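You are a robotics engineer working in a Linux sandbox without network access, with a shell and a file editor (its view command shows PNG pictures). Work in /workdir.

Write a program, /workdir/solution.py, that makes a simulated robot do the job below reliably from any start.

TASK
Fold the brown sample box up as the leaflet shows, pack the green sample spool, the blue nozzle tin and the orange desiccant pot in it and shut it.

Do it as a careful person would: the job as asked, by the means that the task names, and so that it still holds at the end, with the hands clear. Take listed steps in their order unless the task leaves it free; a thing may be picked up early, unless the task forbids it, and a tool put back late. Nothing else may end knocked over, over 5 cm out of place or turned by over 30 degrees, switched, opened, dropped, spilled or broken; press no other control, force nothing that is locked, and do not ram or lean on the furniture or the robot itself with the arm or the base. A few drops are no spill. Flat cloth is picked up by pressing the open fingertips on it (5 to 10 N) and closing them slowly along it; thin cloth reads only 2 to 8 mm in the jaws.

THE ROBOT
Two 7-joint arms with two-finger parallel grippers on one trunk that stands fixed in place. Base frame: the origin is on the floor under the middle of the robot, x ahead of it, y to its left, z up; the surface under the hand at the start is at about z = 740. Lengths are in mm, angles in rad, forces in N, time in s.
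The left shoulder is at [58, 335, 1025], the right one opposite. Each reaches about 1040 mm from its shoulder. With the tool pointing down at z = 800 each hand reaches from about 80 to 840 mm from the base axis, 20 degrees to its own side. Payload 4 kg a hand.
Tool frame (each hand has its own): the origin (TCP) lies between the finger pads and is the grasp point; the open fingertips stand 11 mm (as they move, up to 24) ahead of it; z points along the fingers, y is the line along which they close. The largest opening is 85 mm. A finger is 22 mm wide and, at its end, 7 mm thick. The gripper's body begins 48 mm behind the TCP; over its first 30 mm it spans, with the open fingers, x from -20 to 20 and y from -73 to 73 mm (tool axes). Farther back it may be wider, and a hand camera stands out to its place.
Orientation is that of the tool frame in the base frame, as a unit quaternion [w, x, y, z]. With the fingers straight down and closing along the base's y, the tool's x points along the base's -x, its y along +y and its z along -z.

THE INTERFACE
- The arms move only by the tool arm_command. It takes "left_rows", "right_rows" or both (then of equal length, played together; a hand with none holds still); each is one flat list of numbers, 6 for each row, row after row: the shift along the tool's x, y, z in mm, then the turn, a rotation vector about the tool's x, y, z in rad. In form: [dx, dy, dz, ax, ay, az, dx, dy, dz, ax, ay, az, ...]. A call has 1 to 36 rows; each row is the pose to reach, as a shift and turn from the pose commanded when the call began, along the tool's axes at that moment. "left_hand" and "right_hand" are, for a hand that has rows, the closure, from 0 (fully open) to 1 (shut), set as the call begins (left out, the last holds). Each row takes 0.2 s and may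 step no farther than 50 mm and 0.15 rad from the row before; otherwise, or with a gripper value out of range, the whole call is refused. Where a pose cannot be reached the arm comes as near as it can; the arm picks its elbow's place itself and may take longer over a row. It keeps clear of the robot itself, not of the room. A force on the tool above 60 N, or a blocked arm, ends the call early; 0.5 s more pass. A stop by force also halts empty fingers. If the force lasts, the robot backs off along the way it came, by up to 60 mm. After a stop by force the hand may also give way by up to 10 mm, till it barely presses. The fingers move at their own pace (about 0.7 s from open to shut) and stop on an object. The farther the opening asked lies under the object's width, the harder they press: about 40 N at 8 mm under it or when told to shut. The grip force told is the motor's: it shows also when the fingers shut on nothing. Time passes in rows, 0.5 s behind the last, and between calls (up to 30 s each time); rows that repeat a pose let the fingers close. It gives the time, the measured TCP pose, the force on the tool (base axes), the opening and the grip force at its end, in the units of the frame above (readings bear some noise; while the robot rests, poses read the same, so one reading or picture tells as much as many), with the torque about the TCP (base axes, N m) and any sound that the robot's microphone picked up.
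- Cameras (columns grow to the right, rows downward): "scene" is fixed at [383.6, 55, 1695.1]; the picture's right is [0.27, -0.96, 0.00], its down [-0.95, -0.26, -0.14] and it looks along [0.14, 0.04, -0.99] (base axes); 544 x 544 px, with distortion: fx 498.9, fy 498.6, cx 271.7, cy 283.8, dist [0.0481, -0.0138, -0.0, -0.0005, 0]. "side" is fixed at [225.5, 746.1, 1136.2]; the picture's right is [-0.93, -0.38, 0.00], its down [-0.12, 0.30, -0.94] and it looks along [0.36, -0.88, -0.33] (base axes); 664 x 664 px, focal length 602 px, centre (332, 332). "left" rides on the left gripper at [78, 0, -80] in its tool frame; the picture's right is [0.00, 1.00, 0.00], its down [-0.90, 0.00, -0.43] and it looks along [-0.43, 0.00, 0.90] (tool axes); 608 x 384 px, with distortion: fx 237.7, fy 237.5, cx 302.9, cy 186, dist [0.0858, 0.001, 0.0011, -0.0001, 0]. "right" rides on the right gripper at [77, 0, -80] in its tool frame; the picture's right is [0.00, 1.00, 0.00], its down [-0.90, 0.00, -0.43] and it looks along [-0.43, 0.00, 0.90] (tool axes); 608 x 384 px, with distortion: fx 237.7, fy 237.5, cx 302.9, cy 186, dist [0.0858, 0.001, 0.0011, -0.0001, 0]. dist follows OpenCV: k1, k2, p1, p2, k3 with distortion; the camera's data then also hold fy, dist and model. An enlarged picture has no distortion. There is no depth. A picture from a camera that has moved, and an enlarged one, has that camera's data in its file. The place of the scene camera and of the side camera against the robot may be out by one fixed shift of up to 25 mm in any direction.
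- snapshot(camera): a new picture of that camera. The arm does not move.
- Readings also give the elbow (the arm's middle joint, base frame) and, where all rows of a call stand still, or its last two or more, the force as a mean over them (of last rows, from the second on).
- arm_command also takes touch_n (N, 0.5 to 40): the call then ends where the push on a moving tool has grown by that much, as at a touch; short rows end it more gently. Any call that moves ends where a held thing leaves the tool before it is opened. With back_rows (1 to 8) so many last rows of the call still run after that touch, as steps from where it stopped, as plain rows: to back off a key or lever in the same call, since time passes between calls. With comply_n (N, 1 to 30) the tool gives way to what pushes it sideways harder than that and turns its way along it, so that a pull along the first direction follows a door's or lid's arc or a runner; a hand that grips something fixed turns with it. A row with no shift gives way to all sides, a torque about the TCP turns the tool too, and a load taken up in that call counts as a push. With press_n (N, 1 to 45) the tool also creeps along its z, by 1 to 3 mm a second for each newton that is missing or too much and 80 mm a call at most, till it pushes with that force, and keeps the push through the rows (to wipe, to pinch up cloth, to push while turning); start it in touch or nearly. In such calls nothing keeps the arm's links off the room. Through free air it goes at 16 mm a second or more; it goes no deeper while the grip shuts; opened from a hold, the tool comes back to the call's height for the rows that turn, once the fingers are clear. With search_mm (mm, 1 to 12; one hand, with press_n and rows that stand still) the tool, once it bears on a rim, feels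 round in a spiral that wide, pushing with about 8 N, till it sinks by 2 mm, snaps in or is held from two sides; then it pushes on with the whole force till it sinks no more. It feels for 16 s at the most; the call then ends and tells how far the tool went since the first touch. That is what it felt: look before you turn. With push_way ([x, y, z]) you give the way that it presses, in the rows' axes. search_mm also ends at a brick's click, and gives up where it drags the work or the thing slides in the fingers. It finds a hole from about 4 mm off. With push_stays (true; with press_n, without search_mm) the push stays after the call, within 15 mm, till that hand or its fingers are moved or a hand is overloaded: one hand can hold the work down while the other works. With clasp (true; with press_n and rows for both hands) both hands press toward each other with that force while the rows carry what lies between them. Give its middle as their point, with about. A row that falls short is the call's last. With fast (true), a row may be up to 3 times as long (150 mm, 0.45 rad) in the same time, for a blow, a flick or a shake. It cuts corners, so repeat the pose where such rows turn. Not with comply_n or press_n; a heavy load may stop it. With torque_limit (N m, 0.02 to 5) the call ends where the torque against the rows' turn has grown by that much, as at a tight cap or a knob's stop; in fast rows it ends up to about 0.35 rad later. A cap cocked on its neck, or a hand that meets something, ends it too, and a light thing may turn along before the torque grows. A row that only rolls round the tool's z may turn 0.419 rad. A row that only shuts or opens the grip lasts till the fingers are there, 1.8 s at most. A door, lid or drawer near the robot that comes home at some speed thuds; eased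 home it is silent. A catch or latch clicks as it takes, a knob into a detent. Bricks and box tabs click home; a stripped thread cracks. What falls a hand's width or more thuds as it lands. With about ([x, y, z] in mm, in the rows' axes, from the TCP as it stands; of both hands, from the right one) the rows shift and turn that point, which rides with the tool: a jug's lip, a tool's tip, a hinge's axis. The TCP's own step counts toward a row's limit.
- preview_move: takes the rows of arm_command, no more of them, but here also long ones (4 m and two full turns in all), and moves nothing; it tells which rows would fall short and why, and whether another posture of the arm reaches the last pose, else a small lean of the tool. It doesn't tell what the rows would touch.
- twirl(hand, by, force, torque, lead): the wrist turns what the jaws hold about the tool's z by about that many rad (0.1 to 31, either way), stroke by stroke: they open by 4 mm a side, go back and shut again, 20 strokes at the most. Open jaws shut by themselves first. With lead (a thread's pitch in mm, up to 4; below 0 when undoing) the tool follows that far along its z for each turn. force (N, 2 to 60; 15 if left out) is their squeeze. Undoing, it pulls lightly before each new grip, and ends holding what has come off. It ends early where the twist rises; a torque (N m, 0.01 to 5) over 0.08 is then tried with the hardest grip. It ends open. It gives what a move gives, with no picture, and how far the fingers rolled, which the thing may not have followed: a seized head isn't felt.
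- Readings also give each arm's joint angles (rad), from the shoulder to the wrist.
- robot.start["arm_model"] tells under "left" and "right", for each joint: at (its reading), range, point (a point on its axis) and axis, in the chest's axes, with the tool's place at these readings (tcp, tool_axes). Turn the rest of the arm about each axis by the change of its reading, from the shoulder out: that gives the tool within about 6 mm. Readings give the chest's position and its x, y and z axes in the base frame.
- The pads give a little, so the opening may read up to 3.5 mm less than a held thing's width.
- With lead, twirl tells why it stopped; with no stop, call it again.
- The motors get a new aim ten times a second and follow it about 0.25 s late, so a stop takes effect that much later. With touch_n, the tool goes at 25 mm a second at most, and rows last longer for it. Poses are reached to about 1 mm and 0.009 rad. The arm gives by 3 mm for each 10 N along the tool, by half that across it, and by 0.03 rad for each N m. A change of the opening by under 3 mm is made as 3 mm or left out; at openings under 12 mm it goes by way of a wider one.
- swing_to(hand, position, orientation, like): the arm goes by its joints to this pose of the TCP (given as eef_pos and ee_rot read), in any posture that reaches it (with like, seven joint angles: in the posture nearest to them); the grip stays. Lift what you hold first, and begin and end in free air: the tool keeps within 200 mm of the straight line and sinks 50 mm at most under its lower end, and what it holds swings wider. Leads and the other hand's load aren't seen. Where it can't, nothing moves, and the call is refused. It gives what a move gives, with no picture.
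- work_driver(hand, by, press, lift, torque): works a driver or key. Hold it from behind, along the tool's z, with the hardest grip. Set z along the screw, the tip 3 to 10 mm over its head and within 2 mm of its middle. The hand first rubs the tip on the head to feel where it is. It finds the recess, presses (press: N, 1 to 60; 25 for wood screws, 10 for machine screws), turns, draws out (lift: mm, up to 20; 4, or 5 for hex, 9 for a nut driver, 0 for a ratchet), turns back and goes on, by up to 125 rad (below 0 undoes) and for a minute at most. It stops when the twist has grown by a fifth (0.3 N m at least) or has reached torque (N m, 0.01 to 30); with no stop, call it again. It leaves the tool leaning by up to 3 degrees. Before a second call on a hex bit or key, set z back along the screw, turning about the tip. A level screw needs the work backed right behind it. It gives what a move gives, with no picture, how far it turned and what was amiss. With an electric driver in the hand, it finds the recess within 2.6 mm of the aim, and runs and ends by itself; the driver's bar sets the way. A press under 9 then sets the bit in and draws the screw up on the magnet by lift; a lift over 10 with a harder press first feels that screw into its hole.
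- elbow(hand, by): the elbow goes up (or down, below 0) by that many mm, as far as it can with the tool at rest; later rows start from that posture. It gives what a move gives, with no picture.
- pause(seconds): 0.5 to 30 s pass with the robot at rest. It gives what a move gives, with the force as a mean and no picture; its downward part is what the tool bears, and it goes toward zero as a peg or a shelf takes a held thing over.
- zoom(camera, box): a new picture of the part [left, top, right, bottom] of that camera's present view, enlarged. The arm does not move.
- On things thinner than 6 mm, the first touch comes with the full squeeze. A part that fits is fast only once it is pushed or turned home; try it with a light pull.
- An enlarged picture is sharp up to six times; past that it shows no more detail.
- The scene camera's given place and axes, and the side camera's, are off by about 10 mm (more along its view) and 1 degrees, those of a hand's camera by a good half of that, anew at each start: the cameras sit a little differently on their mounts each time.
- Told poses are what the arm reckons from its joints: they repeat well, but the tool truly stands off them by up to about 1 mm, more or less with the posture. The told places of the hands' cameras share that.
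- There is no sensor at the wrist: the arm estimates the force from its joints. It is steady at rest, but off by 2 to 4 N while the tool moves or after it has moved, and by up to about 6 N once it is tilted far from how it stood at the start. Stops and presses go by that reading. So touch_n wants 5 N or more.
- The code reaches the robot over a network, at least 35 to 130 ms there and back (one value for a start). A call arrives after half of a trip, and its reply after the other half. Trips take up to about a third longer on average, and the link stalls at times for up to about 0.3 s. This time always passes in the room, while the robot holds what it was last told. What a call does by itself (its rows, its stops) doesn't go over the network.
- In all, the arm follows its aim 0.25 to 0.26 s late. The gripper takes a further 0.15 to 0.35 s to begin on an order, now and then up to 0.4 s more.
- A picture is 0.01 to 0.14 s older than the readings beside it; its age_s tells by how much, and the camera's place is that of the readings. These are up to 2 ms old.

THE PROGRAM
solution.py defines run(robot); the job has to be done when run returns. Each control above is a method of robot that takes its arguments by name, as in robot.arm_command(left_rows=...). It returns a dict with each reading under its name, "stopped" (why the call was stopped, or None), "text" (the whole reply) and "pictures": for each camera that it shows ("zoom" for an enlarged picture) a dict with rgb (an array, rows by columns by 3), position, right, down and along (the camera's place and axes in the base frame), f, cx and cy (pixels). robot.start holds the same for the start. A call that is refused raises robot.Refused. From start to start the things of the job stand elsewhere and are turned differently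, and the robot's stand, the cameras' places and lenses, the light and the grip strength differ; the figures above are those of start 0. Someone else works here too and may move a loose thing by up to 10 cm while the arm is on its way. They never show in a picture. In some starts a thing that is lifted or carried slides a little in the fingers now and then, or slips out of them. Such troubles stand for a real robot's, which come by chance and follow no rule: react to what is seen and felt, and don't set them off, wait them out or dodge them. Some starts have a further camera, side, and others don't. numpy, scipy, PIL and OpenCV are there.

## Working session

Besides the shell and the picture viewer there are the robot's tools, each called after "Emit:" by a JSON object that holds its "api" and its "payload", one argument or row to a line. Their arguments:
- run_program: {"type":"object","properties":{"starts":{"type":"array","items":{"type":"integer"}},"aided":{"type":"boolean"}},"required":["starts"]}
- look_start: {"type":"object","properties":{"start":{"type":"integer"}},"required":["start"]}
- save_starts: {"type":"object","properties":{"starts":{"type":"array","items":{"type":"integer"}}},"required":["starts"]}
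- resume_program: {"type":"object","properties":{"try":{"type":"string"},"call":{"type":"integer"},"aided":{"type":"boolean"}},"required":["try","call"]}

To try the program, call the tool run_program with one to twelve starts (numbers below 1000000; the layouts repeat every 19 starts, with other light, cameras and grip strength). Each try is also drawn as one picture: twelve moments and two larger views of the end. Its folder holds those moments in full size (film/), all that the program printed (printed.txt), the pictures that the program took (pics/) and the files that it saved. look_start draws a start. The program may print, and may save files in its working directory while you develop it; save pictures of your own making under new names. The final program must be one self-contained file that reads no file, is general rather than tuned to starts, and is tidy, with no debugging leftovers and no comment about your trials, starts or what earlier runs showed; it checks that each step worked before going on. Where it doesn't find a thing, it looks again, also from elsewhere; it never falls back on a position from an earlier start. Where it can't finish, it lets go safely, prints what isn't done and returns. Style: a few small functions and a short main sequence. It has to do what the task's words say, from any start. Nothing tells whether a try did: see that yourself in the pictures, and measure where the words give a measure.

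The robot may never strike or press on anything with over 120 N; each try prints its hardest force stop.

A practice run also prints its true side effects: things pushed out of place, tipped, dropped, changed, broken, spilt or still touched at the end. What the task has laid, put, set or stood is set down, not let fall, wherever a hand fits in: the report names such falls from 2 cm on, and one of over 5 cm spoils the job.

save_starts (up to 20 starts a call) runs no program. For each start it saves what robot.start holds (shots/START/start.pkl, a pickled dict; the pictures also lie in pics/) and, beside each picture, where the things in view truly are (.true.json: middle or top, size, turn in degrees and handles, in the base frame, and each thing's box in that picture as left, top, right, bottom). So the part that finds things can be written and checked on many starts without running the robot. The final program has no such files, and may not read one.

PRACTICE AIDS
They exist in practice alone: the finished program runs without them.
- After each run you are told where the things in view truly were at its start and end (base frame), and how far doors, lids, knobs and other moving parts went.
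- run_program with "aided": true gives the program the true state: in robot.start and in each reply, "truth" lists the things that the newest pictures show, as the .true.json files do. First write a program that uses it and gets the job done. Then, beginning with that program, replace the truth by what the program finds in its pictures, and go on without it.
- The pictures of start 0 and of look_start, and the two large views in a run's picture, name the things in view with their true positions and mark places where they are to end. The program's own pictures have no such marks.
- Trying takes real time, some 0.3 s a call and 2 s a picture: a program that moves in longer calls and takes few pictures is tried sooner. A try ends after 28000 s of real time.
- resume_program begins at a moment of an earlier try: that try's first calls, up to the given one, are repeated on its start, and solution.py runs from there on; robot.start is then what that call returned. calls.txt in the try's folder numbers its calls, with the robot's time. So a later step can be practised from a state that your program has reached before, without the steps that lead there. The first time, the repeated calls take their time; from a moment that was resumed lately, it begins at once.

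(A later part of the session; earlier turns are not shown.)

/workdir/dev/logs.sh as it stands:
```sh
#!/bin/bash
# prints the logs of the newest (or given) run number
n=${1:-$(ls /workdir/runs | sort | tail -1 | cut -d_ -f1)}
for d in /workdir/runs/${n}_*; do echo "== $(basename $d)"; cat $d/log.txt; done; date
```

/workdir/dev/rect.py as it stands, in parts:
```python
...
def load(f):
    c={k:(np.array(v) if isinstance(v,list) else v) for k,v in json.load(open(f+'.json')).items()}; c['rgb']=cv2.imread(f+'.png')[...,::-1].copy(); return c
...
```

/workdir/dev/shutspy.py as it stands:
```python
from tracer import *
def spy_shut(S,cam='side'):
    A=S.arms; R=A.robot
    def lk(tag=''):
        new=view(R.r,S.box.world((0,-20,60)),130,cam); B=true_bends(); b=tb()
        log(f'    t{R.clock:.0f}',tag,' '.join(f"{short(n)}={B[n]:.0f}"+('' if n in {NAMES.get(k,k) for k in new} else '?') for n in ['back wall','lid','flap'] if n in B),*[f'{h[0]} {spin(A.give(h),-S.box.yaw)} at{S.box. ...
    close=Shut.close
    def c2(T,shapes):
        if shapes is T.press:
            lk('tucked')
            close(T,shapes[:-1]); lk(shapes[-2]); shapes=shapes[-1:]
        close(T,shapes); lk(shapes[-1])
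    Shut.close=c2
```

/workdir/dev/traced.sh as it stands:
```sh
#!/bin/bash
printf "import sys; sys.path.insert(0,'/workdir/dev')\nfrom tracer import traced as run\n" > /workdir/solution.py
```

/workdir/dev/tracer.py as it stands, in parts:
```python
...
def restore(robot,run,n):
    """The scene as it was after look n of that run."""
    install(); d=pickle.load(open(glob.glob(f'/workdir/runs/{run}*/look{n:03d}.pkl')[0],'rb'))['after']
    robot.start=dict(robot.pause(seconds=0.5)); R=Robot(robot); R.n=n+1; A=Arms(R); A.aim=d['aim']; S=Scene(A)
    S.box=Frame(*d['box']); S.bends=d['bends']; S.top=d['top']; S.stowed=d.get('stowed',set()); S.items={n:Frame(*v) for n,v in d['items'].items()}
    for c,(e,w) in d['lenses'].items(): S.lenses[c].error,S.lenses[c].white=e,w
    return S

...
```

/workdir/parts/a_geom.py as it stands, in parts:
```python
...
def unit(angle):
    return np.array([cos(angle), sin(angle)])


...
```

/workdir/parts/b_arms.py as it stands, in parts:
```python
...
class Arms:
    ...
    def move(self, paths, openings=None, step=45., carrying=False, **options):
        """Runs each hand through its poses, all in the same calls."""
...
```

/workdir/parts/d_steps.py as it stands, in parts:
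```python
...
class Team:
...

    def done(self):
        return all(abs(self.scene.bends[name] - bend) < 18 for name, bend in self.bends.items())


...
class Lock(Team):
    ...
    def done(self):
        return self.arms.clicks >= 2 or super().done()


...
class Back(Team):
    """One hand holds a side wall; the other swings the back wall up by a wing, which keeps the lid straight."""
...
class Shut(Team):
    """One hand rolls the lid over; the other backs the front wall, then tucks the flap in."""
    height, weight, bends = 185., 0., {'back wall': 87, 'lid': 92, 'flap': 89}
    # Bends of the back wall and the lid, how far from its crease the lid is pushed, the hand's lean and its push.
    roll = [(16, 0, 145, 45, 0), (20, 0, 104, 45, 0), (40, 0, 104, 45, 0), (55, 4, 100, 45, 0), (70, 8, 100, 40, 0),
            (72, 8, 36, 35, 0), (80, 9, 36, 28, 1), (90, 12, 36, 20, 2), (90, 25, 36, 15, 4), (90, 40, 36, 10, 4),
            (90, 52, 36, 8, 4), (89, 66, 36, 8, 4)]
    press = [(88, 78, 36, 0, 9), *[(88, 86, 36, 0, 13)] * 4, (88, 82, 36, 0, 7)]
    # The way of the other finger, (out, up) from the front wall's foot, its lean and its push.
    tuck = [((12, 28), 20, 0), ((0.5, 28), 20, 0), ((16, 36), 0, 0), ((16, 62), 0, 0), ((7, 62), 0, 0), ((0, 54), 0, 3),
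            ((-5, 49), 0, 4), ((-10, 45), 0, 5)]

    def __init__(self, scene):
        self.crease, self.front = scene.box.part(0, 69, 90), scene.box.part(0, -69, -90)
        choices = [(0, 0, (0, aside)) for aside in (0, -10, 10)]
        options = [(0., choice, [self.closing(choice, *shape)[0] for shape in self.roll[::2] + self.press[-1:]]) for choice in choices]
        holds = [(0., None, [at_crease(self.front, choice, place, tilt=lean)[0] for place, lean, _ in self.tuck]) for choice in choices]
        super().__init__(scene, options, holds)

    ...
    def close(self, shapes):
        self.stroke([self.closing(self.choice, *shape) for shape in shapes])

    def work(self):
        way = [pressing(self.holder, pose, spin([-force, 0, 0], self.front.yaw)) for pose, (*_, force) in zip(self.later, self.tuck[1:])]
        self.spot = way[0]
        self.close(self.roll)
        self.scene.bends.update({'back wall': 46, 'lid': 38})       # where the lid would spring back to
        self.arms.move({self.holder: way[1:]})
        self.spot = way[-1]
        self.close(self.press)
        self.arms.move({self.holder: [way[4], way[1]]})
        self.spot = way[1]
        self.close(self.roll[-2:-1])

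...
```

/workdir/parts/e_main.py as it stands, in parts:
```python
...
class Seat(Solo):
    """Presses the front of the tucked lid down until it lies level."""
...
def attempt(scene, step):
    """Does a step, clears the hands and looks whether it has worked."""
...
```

Emit:
{"api": "resume_program", "payload": {
  "try": "103_start46",
  "call": 365,
  "aided": true
}}

```text
start 46: the program ran to its end; ended at 725 s after 25 calls; force stops 0; side effects: none; picture: runs/105_start46/film.png
truly, at the start (base frame, mm): brown sample box middle [595.0, 10.0, 742.0], turned 0.0 degrees; green sample spool middle [362.0, 5.0, 752.0], turned 90.0 degrees; brown sample box inside top [595.0, 11.0, 743.0], turned 0.0 degrees; blue nozzle tin middle [411.0, -289.0, 750.0], turned -151.0 degrees; orange desiccant pot middle [367.0, -93.0, 754.0], turned 96.0 degrees; brown sample box left lid wing middle [493.0, 187.0, 743.0], turned to 0.0 degrees (shut 90.0, open 0.0); brown sample box left back ear middle [483.0, 99.0, 742.0], turned to 0.0 degrees (shut 90.0, open 0.0); brown sample box lid middle [595.0, 184.0, 743.0], turned to 0.2 degrees (shut 90.0, open 0.0); brown sample box back wall middle [595.0, 99.0, 742.0], turned to 0.5 degrees (shut 90.0, open 0.0); brown sample box lid flap middle [595.0, 264.0, 744.0], turned to -0.0 degrees (shut 90.0, open 0.0); brown sample box left side middle [483.0, 10.0, 742.0], turned to -0.0 degrees (shut 90.0, open 0.0); brown sample box inner wall middle [595.0, -127.0, 742.0], turned to 0.0 degrees (shut 90.0, open 0.0); brown sample box right lid wing middle [698.0, 186.0, 743.0], turned to 0.0 degrees (shut 90.0, open 0.0); brown sample box right back ear middle [707.0, 99.0, 742.0], turned to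 0.0 degrees (shut 90.0, open 0.0); brown sample box wall top middle [595.0, -104.0, 742.0], turned to 0.0 degrees (shut 90.0, open 0.0); brown sample box front wall middle [595.0, -80.0, 742.0], turned to 0.0 degrees (shut 90.0, open 0.0)
truly, at the end (base frame, mm): brown sample box middle [444.0, -76.0, 741.0], turned -11.0 degrees; green sample spool middle [400.0, -56.0, 755.0], turned 79.0 degrees; brown sample box inside top [444.0, -74.0, 743.0], turned -11.0 degrees; blue nozzle tin middle [456.0, -72.0, 753.0], turned -101.0 degrees; orange desiccant pot middle [499.0, -76.0, 757.0], turned 86.0 degrees; yellow cloth middle [563.0, 429.0, 758.0], its own corners [[491.0, 499.0, 743.0], [561.0, 422.0, 743.0], [688.0, 384.0, 743.0], [494.0, 416.0, 743.0]], 25% lying open; brown sample box wall top middle [431.0, -141.0, 783.0], turned to 84.9 degrees (shut 90.0, open 0.0); brown sample box front wall middle [430.0, -144.0, 762.0], turned to 89.3 degrees (shut 90.0, open 0.0); brown sample box left front ear middle [366.0, -127.0, 762.0], turned to 89.5 degrees (shut 90.0, open 0.0); brown sample box inner wall middle [431.0, -137.0, 763.0], turned to 94.1 degrees (shut 90.0, open 0.0); brown sample box left side middle [353.0, -58.0, 762.0], turned to 88.8 degrees (shut 90.0, open 0.0); brown sample box left lid wing middle [374.0, 18.0, 839.0], turned to 90.5 degrees (shut 90.0, open 0.0); brown sample box right side middle [533.0, -94.0, 762.0], turned to 90.5 degrees (shut 90.0, open 0.0); brown sample box lid middle [462.0, 16.0, 837.0], turned to 42.2 degrees (shut 90.0, open 0.0); brown sample box lid flap middle [459.0, 0.0, 908.0], turned to 61.4 degrees (shut 90.0, open 0.0); planet carrier middle [619.0, -646.0, 758.0], turned -81.0 degrees
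truly, parts that move: brown sample box left lid wing turns from 90 (shut) to 0 (open) degrees: 0 at the start, 0 to 90.5 on the way, 90.5 at the end; brown sample box left back ear turns from 90 (shut) to 0 (open) degrees: 0 at the start, 0 to 99.6 on the way, 92.3 at the end; brown sample box lid turns from 90 (shut) to 0 (open) degrees: 0.2 at the start, 0.2 to 80.5 on the way, 42.2 at the end; brown sample box back wall turns from 90 (shut) to 0 (open) degrees: 0.5 at the start, 0.5 to 91 on the way, 49.5 at the end; brown sample box lid flap turns from 90 (shut) to 0 (open) degrees: -0 at the start, -0 to 104.5 on the way, 61.4 at the end; brown sample box left side turns from 90 (shut) to 0 (open) degrees: -0 at the start, -0 to 88.8 on the way, 88.8 at the end; brown sample box inner wall turns from 90 (shut) to 0 (open) degrees: 0 at the start, 0 to 94.1 on the way, 94.1 at the end; brown sample box right lid wing turns from 90 (shut) to 0 (open) degrees: 0 at the start, 0 to 95.8 on the way, 95.8 at the end
```

```bash
cd /workdir; dev/logs.sh;  awk '$1>=371' runs/105_start46/joints.txt | cut -d' ' -f1,2,10-16;
```

```text
== 105_start46
Shut  left 43 (0, 0, (0, 10)) room 12
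    t709 (89, 66, 36, 8, 4) bw=91 lid=62 F=61 l [0.9 0.4 0.5] at[48.1 57.6] r [ 0.4 -3.2 -0.8] at[-81.9  24.7] [-1.3 -1.4]
    t712 tucked bw=90 lid=63 F=104 l [1.  0.  0.2] at[47.7 57.3] r [ 0.3 -1.2 -0.5] at[-67.3  46.4] [-1.1 -2.4]
    t714 (88, 86, 36, 0, 13) bw=88 lid=80 F=102 l [3.  1.1 8.9] at[47.4 50.7] r [ 0.3 -4.1 -1.9] at[-69.1  45.1] [-1.1 -2.4]
    t714 (88, 82, 36, 0, 7) bw=87 lid=80 F=102 l [1.8 1.7 3.1] at[47.9 50.9] r [ 0.3 -3.5 -1.6] at[-68.6  45.4] [-1.1 -2.4]
    t716 (90, 52, 36, 8, 4) bw=83 lid=61 F=62 l [ 0.1  0.2 -0.6] at[51.1 63.6] r [ 0.3 -1.4 -0.4] at[-95.5  37. ] [-0.3 -6.3]
  look t725 #384 box [440.7 -87.1 -11.3] err [ -1.1 -11.6  -0.3] F=61~59 top=85 fw=89 LFE=90 iw=94 LW=90 lid=42~38 LS=89 RS=90 RBE=89 LBE=92 bw=83~46 RW=96
  NOT DONE
   END flap=61@168 top=85 iw=94 LLW=90 lid=42@97 bw=83 RLW=96
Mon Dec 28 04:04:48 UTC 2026
372 left 350.9 400.4 947.5 0.0 0.77 0.637 -0.001
372 right 429.7 -167.8 786.8 0.077 -0.624 0.757 0.176
373 left 495.0 200.4 940.6 0.309 0.71 0.585 -0.24
373 right 430.0 -167.9 786.9 0.077 -0.624 0.757 0.175
374 left 451.5 -17.6 821.0 0.113 0.768 0.631 0.002
374 right 432.6 -157.9 787.0 0.076 -0.624 0.758 0.174
375 left 451.5 -18.0 820.7 0.113 0.767 0.632 0.003
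375 right 437.3 -135.6 810.0 -0.058 -0.634 0.769 0.064
376 left 450.8 -21.4 814.3 0.073 0.768 0.634 0.056
376 right 437.0 -137.3 808.7 -0.06 -0.632 0.77 0.063
377 left 450.9 -21.1 814.5 0.069 0.768 0.634 0.056
377 right 437.1 -136.8 809.0 -0.059 -0.633 0.77 0.063
378 left 450.6 -22.9 814.0 0.07 0.768 0.634 0.056
378 right 431.4 -163.8 800.4 -0.056 -0.633 0.769 0.065
379 left 451.4 -14.6 827.0 0.112 0.767 0.631 0.003
379 right 431.8 -163.4 800.7 -0.056 -0.633 0.77 0.064
380 left 494.7 198.7 939.8 0.309 0.711 0.585 -0.241
380 right 431.9 -162.7 800.8 -0.056 -0.633 0.77 0.064
381 left 351.1 399.3 948.2 0.005 0.819 0.574 0.0
381 right 431.9 -162.7 800.7 -0.057 -0.633 0.77 0.065
382 left 351.2 399.3 948.0 0.003 0.819 0.574 0.0
382 right 349.7 -399.8 949.8 -0.002 -0.529 0.849 -0.002
```

```bash
cd /workdir; python3 - <<'P'
s=open('parts/d_steps.py').read()
s=s.replace("press = [(88, 78, 36, 0, 9), *[(88, 86, 36, 0, 13)] * 4, (88, 82, 36, 0, 7)]","press = [(88, 78, 36, 0, 9), *[(88, 85, 36, 0, 13)] * 4]")
s=s.replace("((-5, 49), 0, 4), ((-10, 45), 0, 5)]","((-5, 49), 0, 4), ((-10, 45), 0, 5), ((-5, 45), 0, 0)]")
i=s.index("        self.arms.move({self.holder: way[1:]})"); j=s.index("    def done(self):\n        return super().done() and not")
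s=s[:i]+'''        self.arms.move({self.holder: way[1:-1]})
        self.spot = way[-2]
        self.close(self.press)
        self.spot = way[-1]
        self.close(self.press[1:] + [(88, 82, 36, 0, 6)])
        self.arms.move({self.holder: [way[4], way[1]]})
        self.spot = way[1]
        self.close(self.roll[-2:-1])

'''+s[j:]
open('parts/d_steps.py','w').write(s)
s=open('dev/shutspy.py').read()
s=s.replace("close(T,shapes[:-1]); lk(shapes[-2]); shapes=shapes[-1:]","pass")
open('dev/shutspy.py','w').write(s)
P
```

```text
(no output)
```

Emit:
{"api": "resume_program", "payload": {
  "try": "103_start46",
  "call": 365,
  "aided": true
}}

```text
start 46: the program ran to its end; ended at 727 s after 25 calls; force stops 0; side effects: none; picture: runs/106_start46/film.png
truly, at the start (base frame, mm): brown sample box middle [595.0, 10.0, 742.0], turned 0.0 degrees; green sample spool middle [362.0, 5.0, 752.0], turned 90.0 degrees; brown sample box inside top [595.0, 11.0, 743.0], turned 0.0 degrees; blue nozzle tin middle [411.0, -289.0, 750.0], turned -151.0 degrees; orange desiccant pot middle [367.0, -93.0, 754.0], turned 96.0 degrees; brown sample box left lid wing middle [493.0, 187.0, 743.0], turned to 0.0 degrees (shut 90.0, open 0.0); brown sample box left back ear middle [483.0, 99.0, 742.0], turned to 0.0 degrees (shut 90.0, open 0.0); brown sample box lid middle [595.0, 184.0, 743.0], turned to 0.2 degrees (shut 90.0, open 0.0); brown sample box back wall middle [595.0, 99.0, 742.0], turned to 0.5 degrees (shut 90.0, open 0.0); brown sample box lid flap middle [595.0, 264.0, 744.0], turned to -0.0 degrees (shut 90.0, open 0.0); brown sample box left side middle [483.0, 10.0, 742.0], turned to -0.0 degrees (shut 90.0, open 0.0); brown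 sample box inner wall middle [595.0, -127.0, 742.0], turned to 0.0 degrees (shut 90.0, open 0.0); brown sample box right lid wing middle [698.0, 186.0, 743.0], turned to 0.0 degrees (shut 90.0, open 0.0); brown sample box right back ear middle [707.0, 99.0, 742.0], turned to 0.0 degrees (shut 90.0, open 0.0); brown sample box wall top middle [595.0, -104.0, 742.0], turned to 0.0 degrees (shut 90.0, open 0.0); brown sample box front wall middle [595.0, -80.0, 742.0], turned to 0.0 degrees (shut 90.0, open 0.0)
truly, at the end (base frame, mm): brown sample box middle [443.0, -70.0, 741.0], turned -12.0 degrees; brown sample box inside top [444.0, -69.0, 743.0], turned -12.0 degrees; yellow cloth middle [563.0, 429.0, 758.0], its own corners [[491.0, 499.0, 743.0], [561.0, 422.0, 743.0], [688.0, 384.0, 743.0], [494.0, 416.0, 743.0]], 25% lying open; brown sample box wall top middle [430.0, -135.0, 783.0], turned to 84.8 degrees (shut 90.0, open 0.0); brown sample box front wall middle [429.0, -138.0, 762.0], turned to 89.3 degrees (shut 90.0, open 0.0); brown sample box left front ear middle [365.0, -121.0, 762.0], turned to 89.5 degrees (shut 90.0, open 0.0); brown sample box inner wall middle [430.0, -131.0, 763.0], turned to 94.2 degrees (shut 90.0, open 0.0); brown sample box lid flap middle [431.0, -127.0, 767.0], turned to 88.5 degrees (shut 90.0, open 0.0); brown sample box lid middle [445.0, -64.0, 783.0], turned to 91.3 degrees (shut 90.0, open 0.0); brown sample box left lid wing middle [359.0, -49.0, 767.0], turned to 90.5 degrees (shut 90.0, open 0.0); brown sample box left side middle [353.0, -51.0, 762.0], turned to 88.9 degrees (shut 90.0, open 0.0); brown sample box right lid wing middle [528.0, -85.0, 767.0], turned to 95.8 degrees (shut 90.0, open 0.0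); brown sample box right side middle [533.0, -89.0, 762.0], turned to 90.5 degrees (shut 90.0, open 0.0); planet carrier middle [619.0, -646.0, 758.0], turned -81.0 degrees; brown sample box left back ear middle [389.0, 5.0, 762.0], turned to 99.6 degrees (shut 90.0, open 0.0)
truly, parts that move: brown sample box left lid wing turns from 90 (shut) to 0 (open) degrees: 0 at the start, 0 to 90.5 on the way, 90.5 at the end; brown sample box left back ear turns from 90 (shut) to 0 (open) degrees: 0 at the start, 0 to 100.1 on the way, 99.6 at the end; brown sample box lid turns from 90 (shut) to 0 (open) degrees: 0.2 at the start, 0.2 to 91.3 on the way, 91.3 at the end; brown sample box back wall turns from 90 (shut) to 0 (open) degrees: 0.5 at the start, 0.5 to 91 on the way, 88.6 at the end; brown sample box lid flap turns from 90 (shut) to 0 (open) degrees: -0 at the start, -0 to 103.7 on the way, 88.5 at the end; brown sample box left side turns from 90 (shut) to 0 (open) degrees: -0 at the start, -0 to 88.9 on the way, 88.9 at the end; brown sample box inner wall turns from 90 (shut) to 0 (open) degrees: 0 at the start, 0 to 94.2 on the way, 94.2 at the end; brown sample box right lid wing turns from 90 (shut) to 0 (open) degrees: 0 at the start, 0 to 95.8 on the way, 95.8 at the end
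```

```bash
cd /workdir; dev/logs.sh; cat > solution.py <<'P'
import sys; sys.path.insert(0,'/workdir/dev')
from shutspy import *
def run(robot):
    S=restore(robot,'103_start46',365); S.bends.update(Back.bends); spy_shut(S)
    T=Shut(S); T.later=T.later[:4]+[p+np.r_[13*unit(T.front.yaw),0,0,0,0] for p in T.later[4:]]
    load.attempt(S,T) or load.attempt(S,Shut(S))
    load.attempt(S,Seat(S))
P
```

```text
== 106_start46
Shut  left 44 (0, 0, (0, 10)) room 12
    t709 (89, 66, 36, 8, 4) bw=91 lid=63 F=61 l [0.9 0.1 0.4] at[47.8 57.5] r [ 0.4 -2.6 -0.5] at[-81.3  25. ] [-1.3 -1.4]
    t712 tucked bw=91 lid=63 F=104 l [ 1.  -0.2  0.4] at[47.5 57.5] r [ 0.5 -1.   0. ] at[-67.1  46.9] [-1.3 -1.4]
    t714 (88, 85, 36, 0, 13) bw=88 lid=81 F=101 l [2.9 0.6 7.5] at[46.8 50. ] r [-0.3 -3.8 -1.6] at[-68.6  45.4] [-1.3 -1.4]
    t715 (88, 82, 36, 0, 6) bw=89 lid=91 F=88 l [ 0.1 -0.  -0.6] at[46.1 47.7] r [ 0.1 -0.6 -0.8] at[-74.8  45.6] [-2.2 -1.6]
    t717 (90, 52, 36, 8, 4) bw=89 lid=91 F=88 l [ 0.5 -0.1 -0.6] at[50.7 63.6] r [ 0.5 -0.9 -0.1] at[-95.   37.4] [-2.2 -1.6]
  look t727 #384 box [445.6 -70.8 -10.9] err [ 2.7 -0.3  1.1] F=88~89 top=85 fw=89 LFE=90 iw=94 LW=90 lid=91~92 LS=89 RS=90 RBE=89 LBE=100 bw=89~87 RW=96
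   END flap=88@27 top=85 iw=94 LLW=90 lid=91@43 bw=89 RLW=96
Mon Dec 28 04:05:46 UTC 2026
```

Emit:
{"api": "resume_program", "payload": {
  "try": "103_start46",
  "call": 365,
  "aided": true
}}

```text
start 46: the program ran to its end; ended at 763 s after 54 calls; force stops 0; side effects: none; picture: runs/107_start46/film.png
truly, at the start (base frame, mm): brown sample box middle [595.0, 10.0, 742.0], turned 0.0 degrees; green sample spool middle [362.0, 5.0, 752.0], turned 90.0 degrees; brown sample box inside top [595.0, 11.0, 743.0], turned 0.0 degrees; blue nozzle tin middle [411.0, -289.0, 750.0], turned -151.0 degrees; orange desiccant pot middle [367.0, -93.0, 754.0], turned 96.0 degrees; brown sample box left lid wing middle [493.0, 187.0, 743.0], turned to 0.0 degrees (shut 90.0, open 0.0); brown sample box left back ear middle [483.0, 99.0, 742.0], turned to 0.0 degrees (shut 90.0, open 0.0); brown sample box lid middle [595.0, 184.0, 743.0], turned to 0.2 degrees (shut 90.0, open 0.0); brown sample box back wall middle [595.0, 99.0, 742.0], turned to 0.5 degrees (shut 90.0, open 0.0); brown sample box lid flap middle [595.0, 264.0, 744.0], turned to -0.0 degrees (shut 90.0, open 0.0); brown sample box left side middle [483.0, 10.0, 742.0], turned to -0.0 degrees (shut 90.0, open 0.0); brown sample box inner wall middle [595.0, -127.0, 742.0], turned to 0.0 degrees (shut 90.0, open 0.0); brown sample box right lid wing middle [698.0, 186.0, 743.0], turned to 0.0 degrees (shut 90.0, open 0.0); brown sample box right back ear middle [707.0, 99.0, 742.0], turned to 0.0 degrees (shut 90.0, open 0.0); brown sample box wall top middle [595.0, -104.0, 742.0], turned to 0.0 degrees (shut 90.0, open 0.0); brown sample box front wall middle [595.0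, -80.0, 742.0], turned to 0.0 degrees (shut 90.0, open 0.0)
truly, at the end (base frame, mm): brown sample box middle [441.0, -89.0, 741.0], turned -12.0 degrees; brown sample box inside top [441.0, -87.0, 743.0], turned -12.0 degrees; yellow cloth middle [563.0, 429.0, 758.0], its own corners [[491.0, 499.0, 743.0], [561.0, 422.0, 743.0], [688.0, 384.0, 743.0], [494.0, 416.0, 743.0]], 25% lying open; brown sample box wall top middle [427.0, -153.0, 783.0], turned to 85.0 degrees (shut 90.0, open 0.0); brown sample box front wall middle [427.0, -157.0, 762.0], turned to 89.3 degrees (shut 90.0, open 0.0); brown sample box left front ear middle [363.0, -140.0, 762.0], turned to 89.5 degrees (shut 90.0, open 0.0); brown sample box inner wall middle [428.0, -150.0, 763.0], turned to 94.0 degrees (shut 90.0, open 0.0); brown sample box lid flap middle [429.0, -145.0, 764.0], turned to 85.4 degrees (shut 90.0, open 0.0); brown sample box lid middle [442.0, -82.0, 781.0], turned to 94.1 degrees (shut 90.0, open 0.0); brown sample box left side middle [351.0, -70.0, 762.0], turned to 89.3 degrees (shut 90.0, open 0.0); brown sample box left lid wing middle [357.0, -66.0, 766.0], turned to 90.5 degrees (shut 90.0, open 0.0); brown sample box right side middle [530.0, -108.0, 762.0], turned to 90.5 degrees (shut 90.0, open 0.0); brown sample box right lid wing middle [526.0, -102.0, 766.0], turned to 95.0 degrees (shut 90.0, open 0.0); planet carrier middle [619.0, -646.0, 758.0], turned -81.0 degrees; brown sample box left back ear middle [388.0, -10.0, 762.0], turned to 89.4 degrees (shut 90.0, open 0.0); brown sample box back wall middle [455.0, -20.0, 762.0], turned to 87.0 degrees (shut 90.0, open 0.0)
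truly, parts that move: brown sample box left lid wing turns from 90 (shut) to 0 (open) degrees: 0 at the start, 0 to 90.5 on the way, 90.5 at the end; brown sample box left back ear turns from 90 (shut) to 0 (open) degrees: 0 at the start, 0 to 99.7 on the way, 89.4 at the end; brown sample box lid turns from 90 (shut) to 0 (open) degrees: 0.2 at the start, 0.2 to 94.1 on the way, 94.1 at the end; brown sample box back wall turns from 90 (shut) to 0 (open) degrees: 0.5 at the start, 0.5 to 91 on the way, 87 at the end; brown sample box lid flap turns from 90 (shut) to 0 (open) degrees: -0 at the start, -0 to 94 on the way, 85.4 at the end; brown sample box left side turns from 90 (shut) to 0 (open) degrees: -0 at the start, -0 to 89.3 on the way, 89.3 at the end; brown sample box inner wall turns from 90 (shut) to 0 (open) degrees: 0 at the start, 0 to 94 on the way, 94 at the end; brown sample box right lid wing turns from 90 (shut) to 0 (open) degrees: 0 at the start, 0 to 95.8 on the way, 95 at the end
```

```bash
cd /workdir; dev/logs.sh
```

```text
== 107_start46
Shut  left 44 (0, 0, (0, 10)) room 12
    t709 (89, 66, 36, 8, 4) bw=91 lid=62 F=61 l [0.9 0.5 0.6] at[48.2 57.7] r [ 0.5 -2.6 -0.8] at[-81.2  24.7] [-1.3 -1.4]
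    t711 tucked bw=91 lid=62 F=78 l [0.4 0.  0.8] at[47.7 57.9] r [ 0.3 -0.9 -0.8] at[-80.  46.] [-1.1 -2.4]
    t713 (88, 85, 36, 0, 13) bw=91 lid=74 F=86 l [ 2.6 -1.   9.6] at[45.3 52.1] r [ 0.4 -2.  -0.9] at[-79.8  46.1] [-1.1 -2.4]
    t715 (88, 82, 36, 0, 6) bw=90 lid=83 F=50 l [ 0.3 -0.6  0.1] at[45.6 48.4] r [ 0.1 -0.2  0. ] at[-87.4  46.4] [-1.1 -2.4]
    t717 (90, 52, 36, 8, 4) bw=83 lid=62 F=50 l [ 0.8  0.3 -1.1] at[51.2 63.1] r [ 0.2 -0.9 -1.1] at[-95.   36.4] [-1.5 -5.5]
  look t726 #384 box [438.8 -91.1 -12.1] err [ -0.6 -12.5  -0.1] F=57~59 top=85 fw=89 LFE=90 iw=94 LW=90 lid=43~38 LS=89 RS=90 RBE=89 LBE=100 bw=83~46 RW=96
  NOT DONE
   END flap=57@169 top=85 iw=94 LLW=90 lid=43@97 bw=83 RLW=96
Shut  left 44 (0, 0, (0, 10)) room 12
    t737 (89, 66, 36, 8, 4) bw=85 lid=73 F=57 l [ 1.  -0.4  0.1] at[47.3 57.2] r [ 0.7 -1.2 -0.5] at[-80.   25.1] [1.  1.3]
    t740 tucked bw=85 lid=75 F=94 l [ 0.   0.2 -0.6] at[47.9 56.5] r [ 0.5 -1.1 -0.6] at[-67.3  46.2] [1.  1.3]
    t741 (88, 85, 36, 0, 13) bw=86 lid=90 F=88 l [ 2.1 -0.7  3.8] at[45.6 46.1] r [-0.3 -1.2 -1.3] at[-66.1  45.7] [1.7 2.5]
    t743 (88, 82, 36, 0, 6) bw=87 lid=92 F=87 l [ 0.1  0.2 -1.1] at[46.4 47.2] r [ 0.3 -0.6 -0.1] at[-74.8  46.3] [1.7 2.5]
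    t745 (90, 52, 36, 8, 4) bw=87 lid=92 F=87 l [ 0.5  0.4 -1.4] at[51.2 62.9] r [ 0.3 -1.1 -0.6] at[-95.3  36.9] [1.7 2.5]
  look t753 #401 box [443.7 -88.9 -11.3] err [2.6 0.7 0.7] F=87~89 lid=92~92 LBE=89 bw=87~87
   END flap=87@28 top=85 iw=94 LLW=90 lid=92@44 bw=87 RLW=95
Seat  right 2 
  look t763 #408 box [443.7 -89.5 -11.1] err [2.8 0.1 0.9] 
   END flap=85@24 top=85 iw=94 LLW=90 lid=94@41 bw=87 RLW=95
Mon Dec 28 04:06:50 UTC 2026
```

```bash
cd /workdir; head -32 runs/103_start46/log.txt | cut -c1-200; grep -h "ear turns" -o /dev/null; for d in runs/103_* runs/089_* runs/088_*; do echo $d $(grep -A1 "^Ears" $d/log.txt | grep -o "[LR][FB]E=[-0-9]*~" | tr -d '~'); done
```

```text
  look t64 #40 box [595.4  10.7   0.6] err [0.4 0.7 0.6] 
Slide  left 3 
  look t114 #55 box [558.8  10.7   0.4] err [0.8 0.7 0.4] 
Side  left 15 (-30, 0, (0, 0)) room 31
  look t161 #77 box [560.7  11.2   0.3] err [-0.3  0.2  0.3] LBE=-28~-22 LS=0~81 LFE=-28~-22
Side  left 21 (0, 0, (-8, 12)) room 24
  look t211 #98 box [558.7  11.8   1.1] err [-0.3  0.8  1.1] LS=89 RBE=0~-24 RS=0~88 RFE=0~-24
Ears  left 15 (225, array([-14.1,  14.1])) room 27
  look t270 #118 box [563.4  16.8  -4. ] err [0.3 0.9 1. ] LBE=100~86 RBE=-12 LFE=83~86 RS=86 RFE=-12
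Ears  right 29 (90, array([-14.1, -14.1])) room 18
  look t322 #137 box [562.5  16.7  -4. ] err [0.4 0.7 1. ] RBE=-12~86 RFE=-12~86
   preview 2 (32, 'right', array([ 550., -156.,    0.,  -94.,    0.,    0.]), array([566.,  62.,   4.,  86.,   1.,  10.])) left hand would fall short: row 5, 6, 7, 8, 9, 10, 11, 12, 13, 14, 15, 16, 17
   preview 1 (32, 'right', array([ 550., -156.,    0.,  -94.,    0.,    0.]), array([566.,  62.,   4.,  86.,   1.,  10.])) left hand would fall short: row 5, 6, 7, 8, 9, 10, 11, 12, 13, 14, 15, 16, 17
   preview 2 (32, 'right', array([ 531., -154.,    0.,  -94.,    0.,    0.]), array([536.,  64.,   4.,  86.,   1.,  10.])) left hand would fall short: row 5, 6, 7, 8, 9, 10, 11, 12, 13, 14, 15, 16, 17
   preview 1 (32, 'right', array([ 531., -154.,    0.,  -94.,    0.,    0.]), array([536.,  64.,   4.,  86.,   1.,  10.])) left hand would fall short: row 5, 6, 7, 8, 9, 10, 11, 12, 13, 14, 15, 16, 17
Front  right 13 (0, 0, (0, 0)) room 26
  look t371 #166 box [562.   19.3  -4. ] err [-0.1  1.3  1. ] iw=25~7 RBE=87 top=7~24 fw=0~49 RFE=86
Lock  right 23 (35, 90, 0) room 31
   t393 #176 stopped in row 3 (right hand): the held thing left the tool; the comma
   t407 #186  heard: click, click
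  look t418 #193 box [552.5  20.1  -2.8] err [-0.6  1.1  0.2] LS=89 iw=25~96 top=88~84 fw=50~90 LFE=90
Pack blue nozzle tin right 4 39
   hover 0.89 [-2.  0.] [ 2.4 -0.3]
  look t436 #206 box [552.5  20.1  -2.8] err [-0.6  1.1  0.2] iw=91 fw=89
   at [10.7  6.6 13. ]
Pack green sample spool left 3 56
   hover 0.81 [0. 2.] [1.4 1.7]
  look t457 #219 box [552.4  20.1  -2.8] err [-0.6  1.1  0.2] 
   at [-47.6  10.5  15. ]
Pack orange desiccant pot left 3 35
   hover 0.87 [-2.  0.] [ 0.4 -0.3]
  look t476 #232 box [552.4  20.1  -2.8] err [-0.6  1.1  0.2] 
runs/103_start40 LBE=90 LFE=89 RFE=83 RBE=-26
runs/103_start41 LFE=83 LBE=85 RBE=90 RFE=89
runs/103_start42 LFE=84 LBE=-26 RFE=90 RBE=-29
runs/103_start43 LBE=-32 LFE=87 RFE=84 RBE=84
runs/103_start46 LBE=100 LFE=83 RBE=-12 RFE=-12
runs/103_start50 LFE=83 LBE=85 RFE=88 RBE=-22
runs/089_start13 LBE=-26 LFE=-26 RBE=84 RFE=85
runs/089_start14 LFE=84 LBE=86 RBE=90 RFE=87
runs/089_start15 LFE=83 LBE=-18 RFE=84 RBE=-20
runs/089_start16 LFE=89 LBE=88 RFE=-29 RBE=85
runs/089_start17 LFE=84 LBE=83 RFE=85 RBE=-26
runs/089_start18 LFE=84 LBE=84 RFE=89 RBE=-27
runs/088_start10 LBE=88 LFE=88 RBE=92 RFE=88
runs/088_start11 LFE=83 LBE=-26 RFE=87 RBE=89
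runs/088_start12 LFE=83 LBE=84 RBE=-28 RFE=86
runs/088_start13 LBE=-28 LFE=-28 RBE=84 RFE=85
runs/088_start8 LBE=85 LFE=85 RBE=-12 RFE=-12
runs/088_start9 LBE=85 LFE=84 RFE=-14 RBE=81
```

```bash
cd /workdir; rm -rf backup/parts_ctx10a; cp -r parts backup/parts_ctx10a; dev/traced.sh
```

```text
(no output)
```

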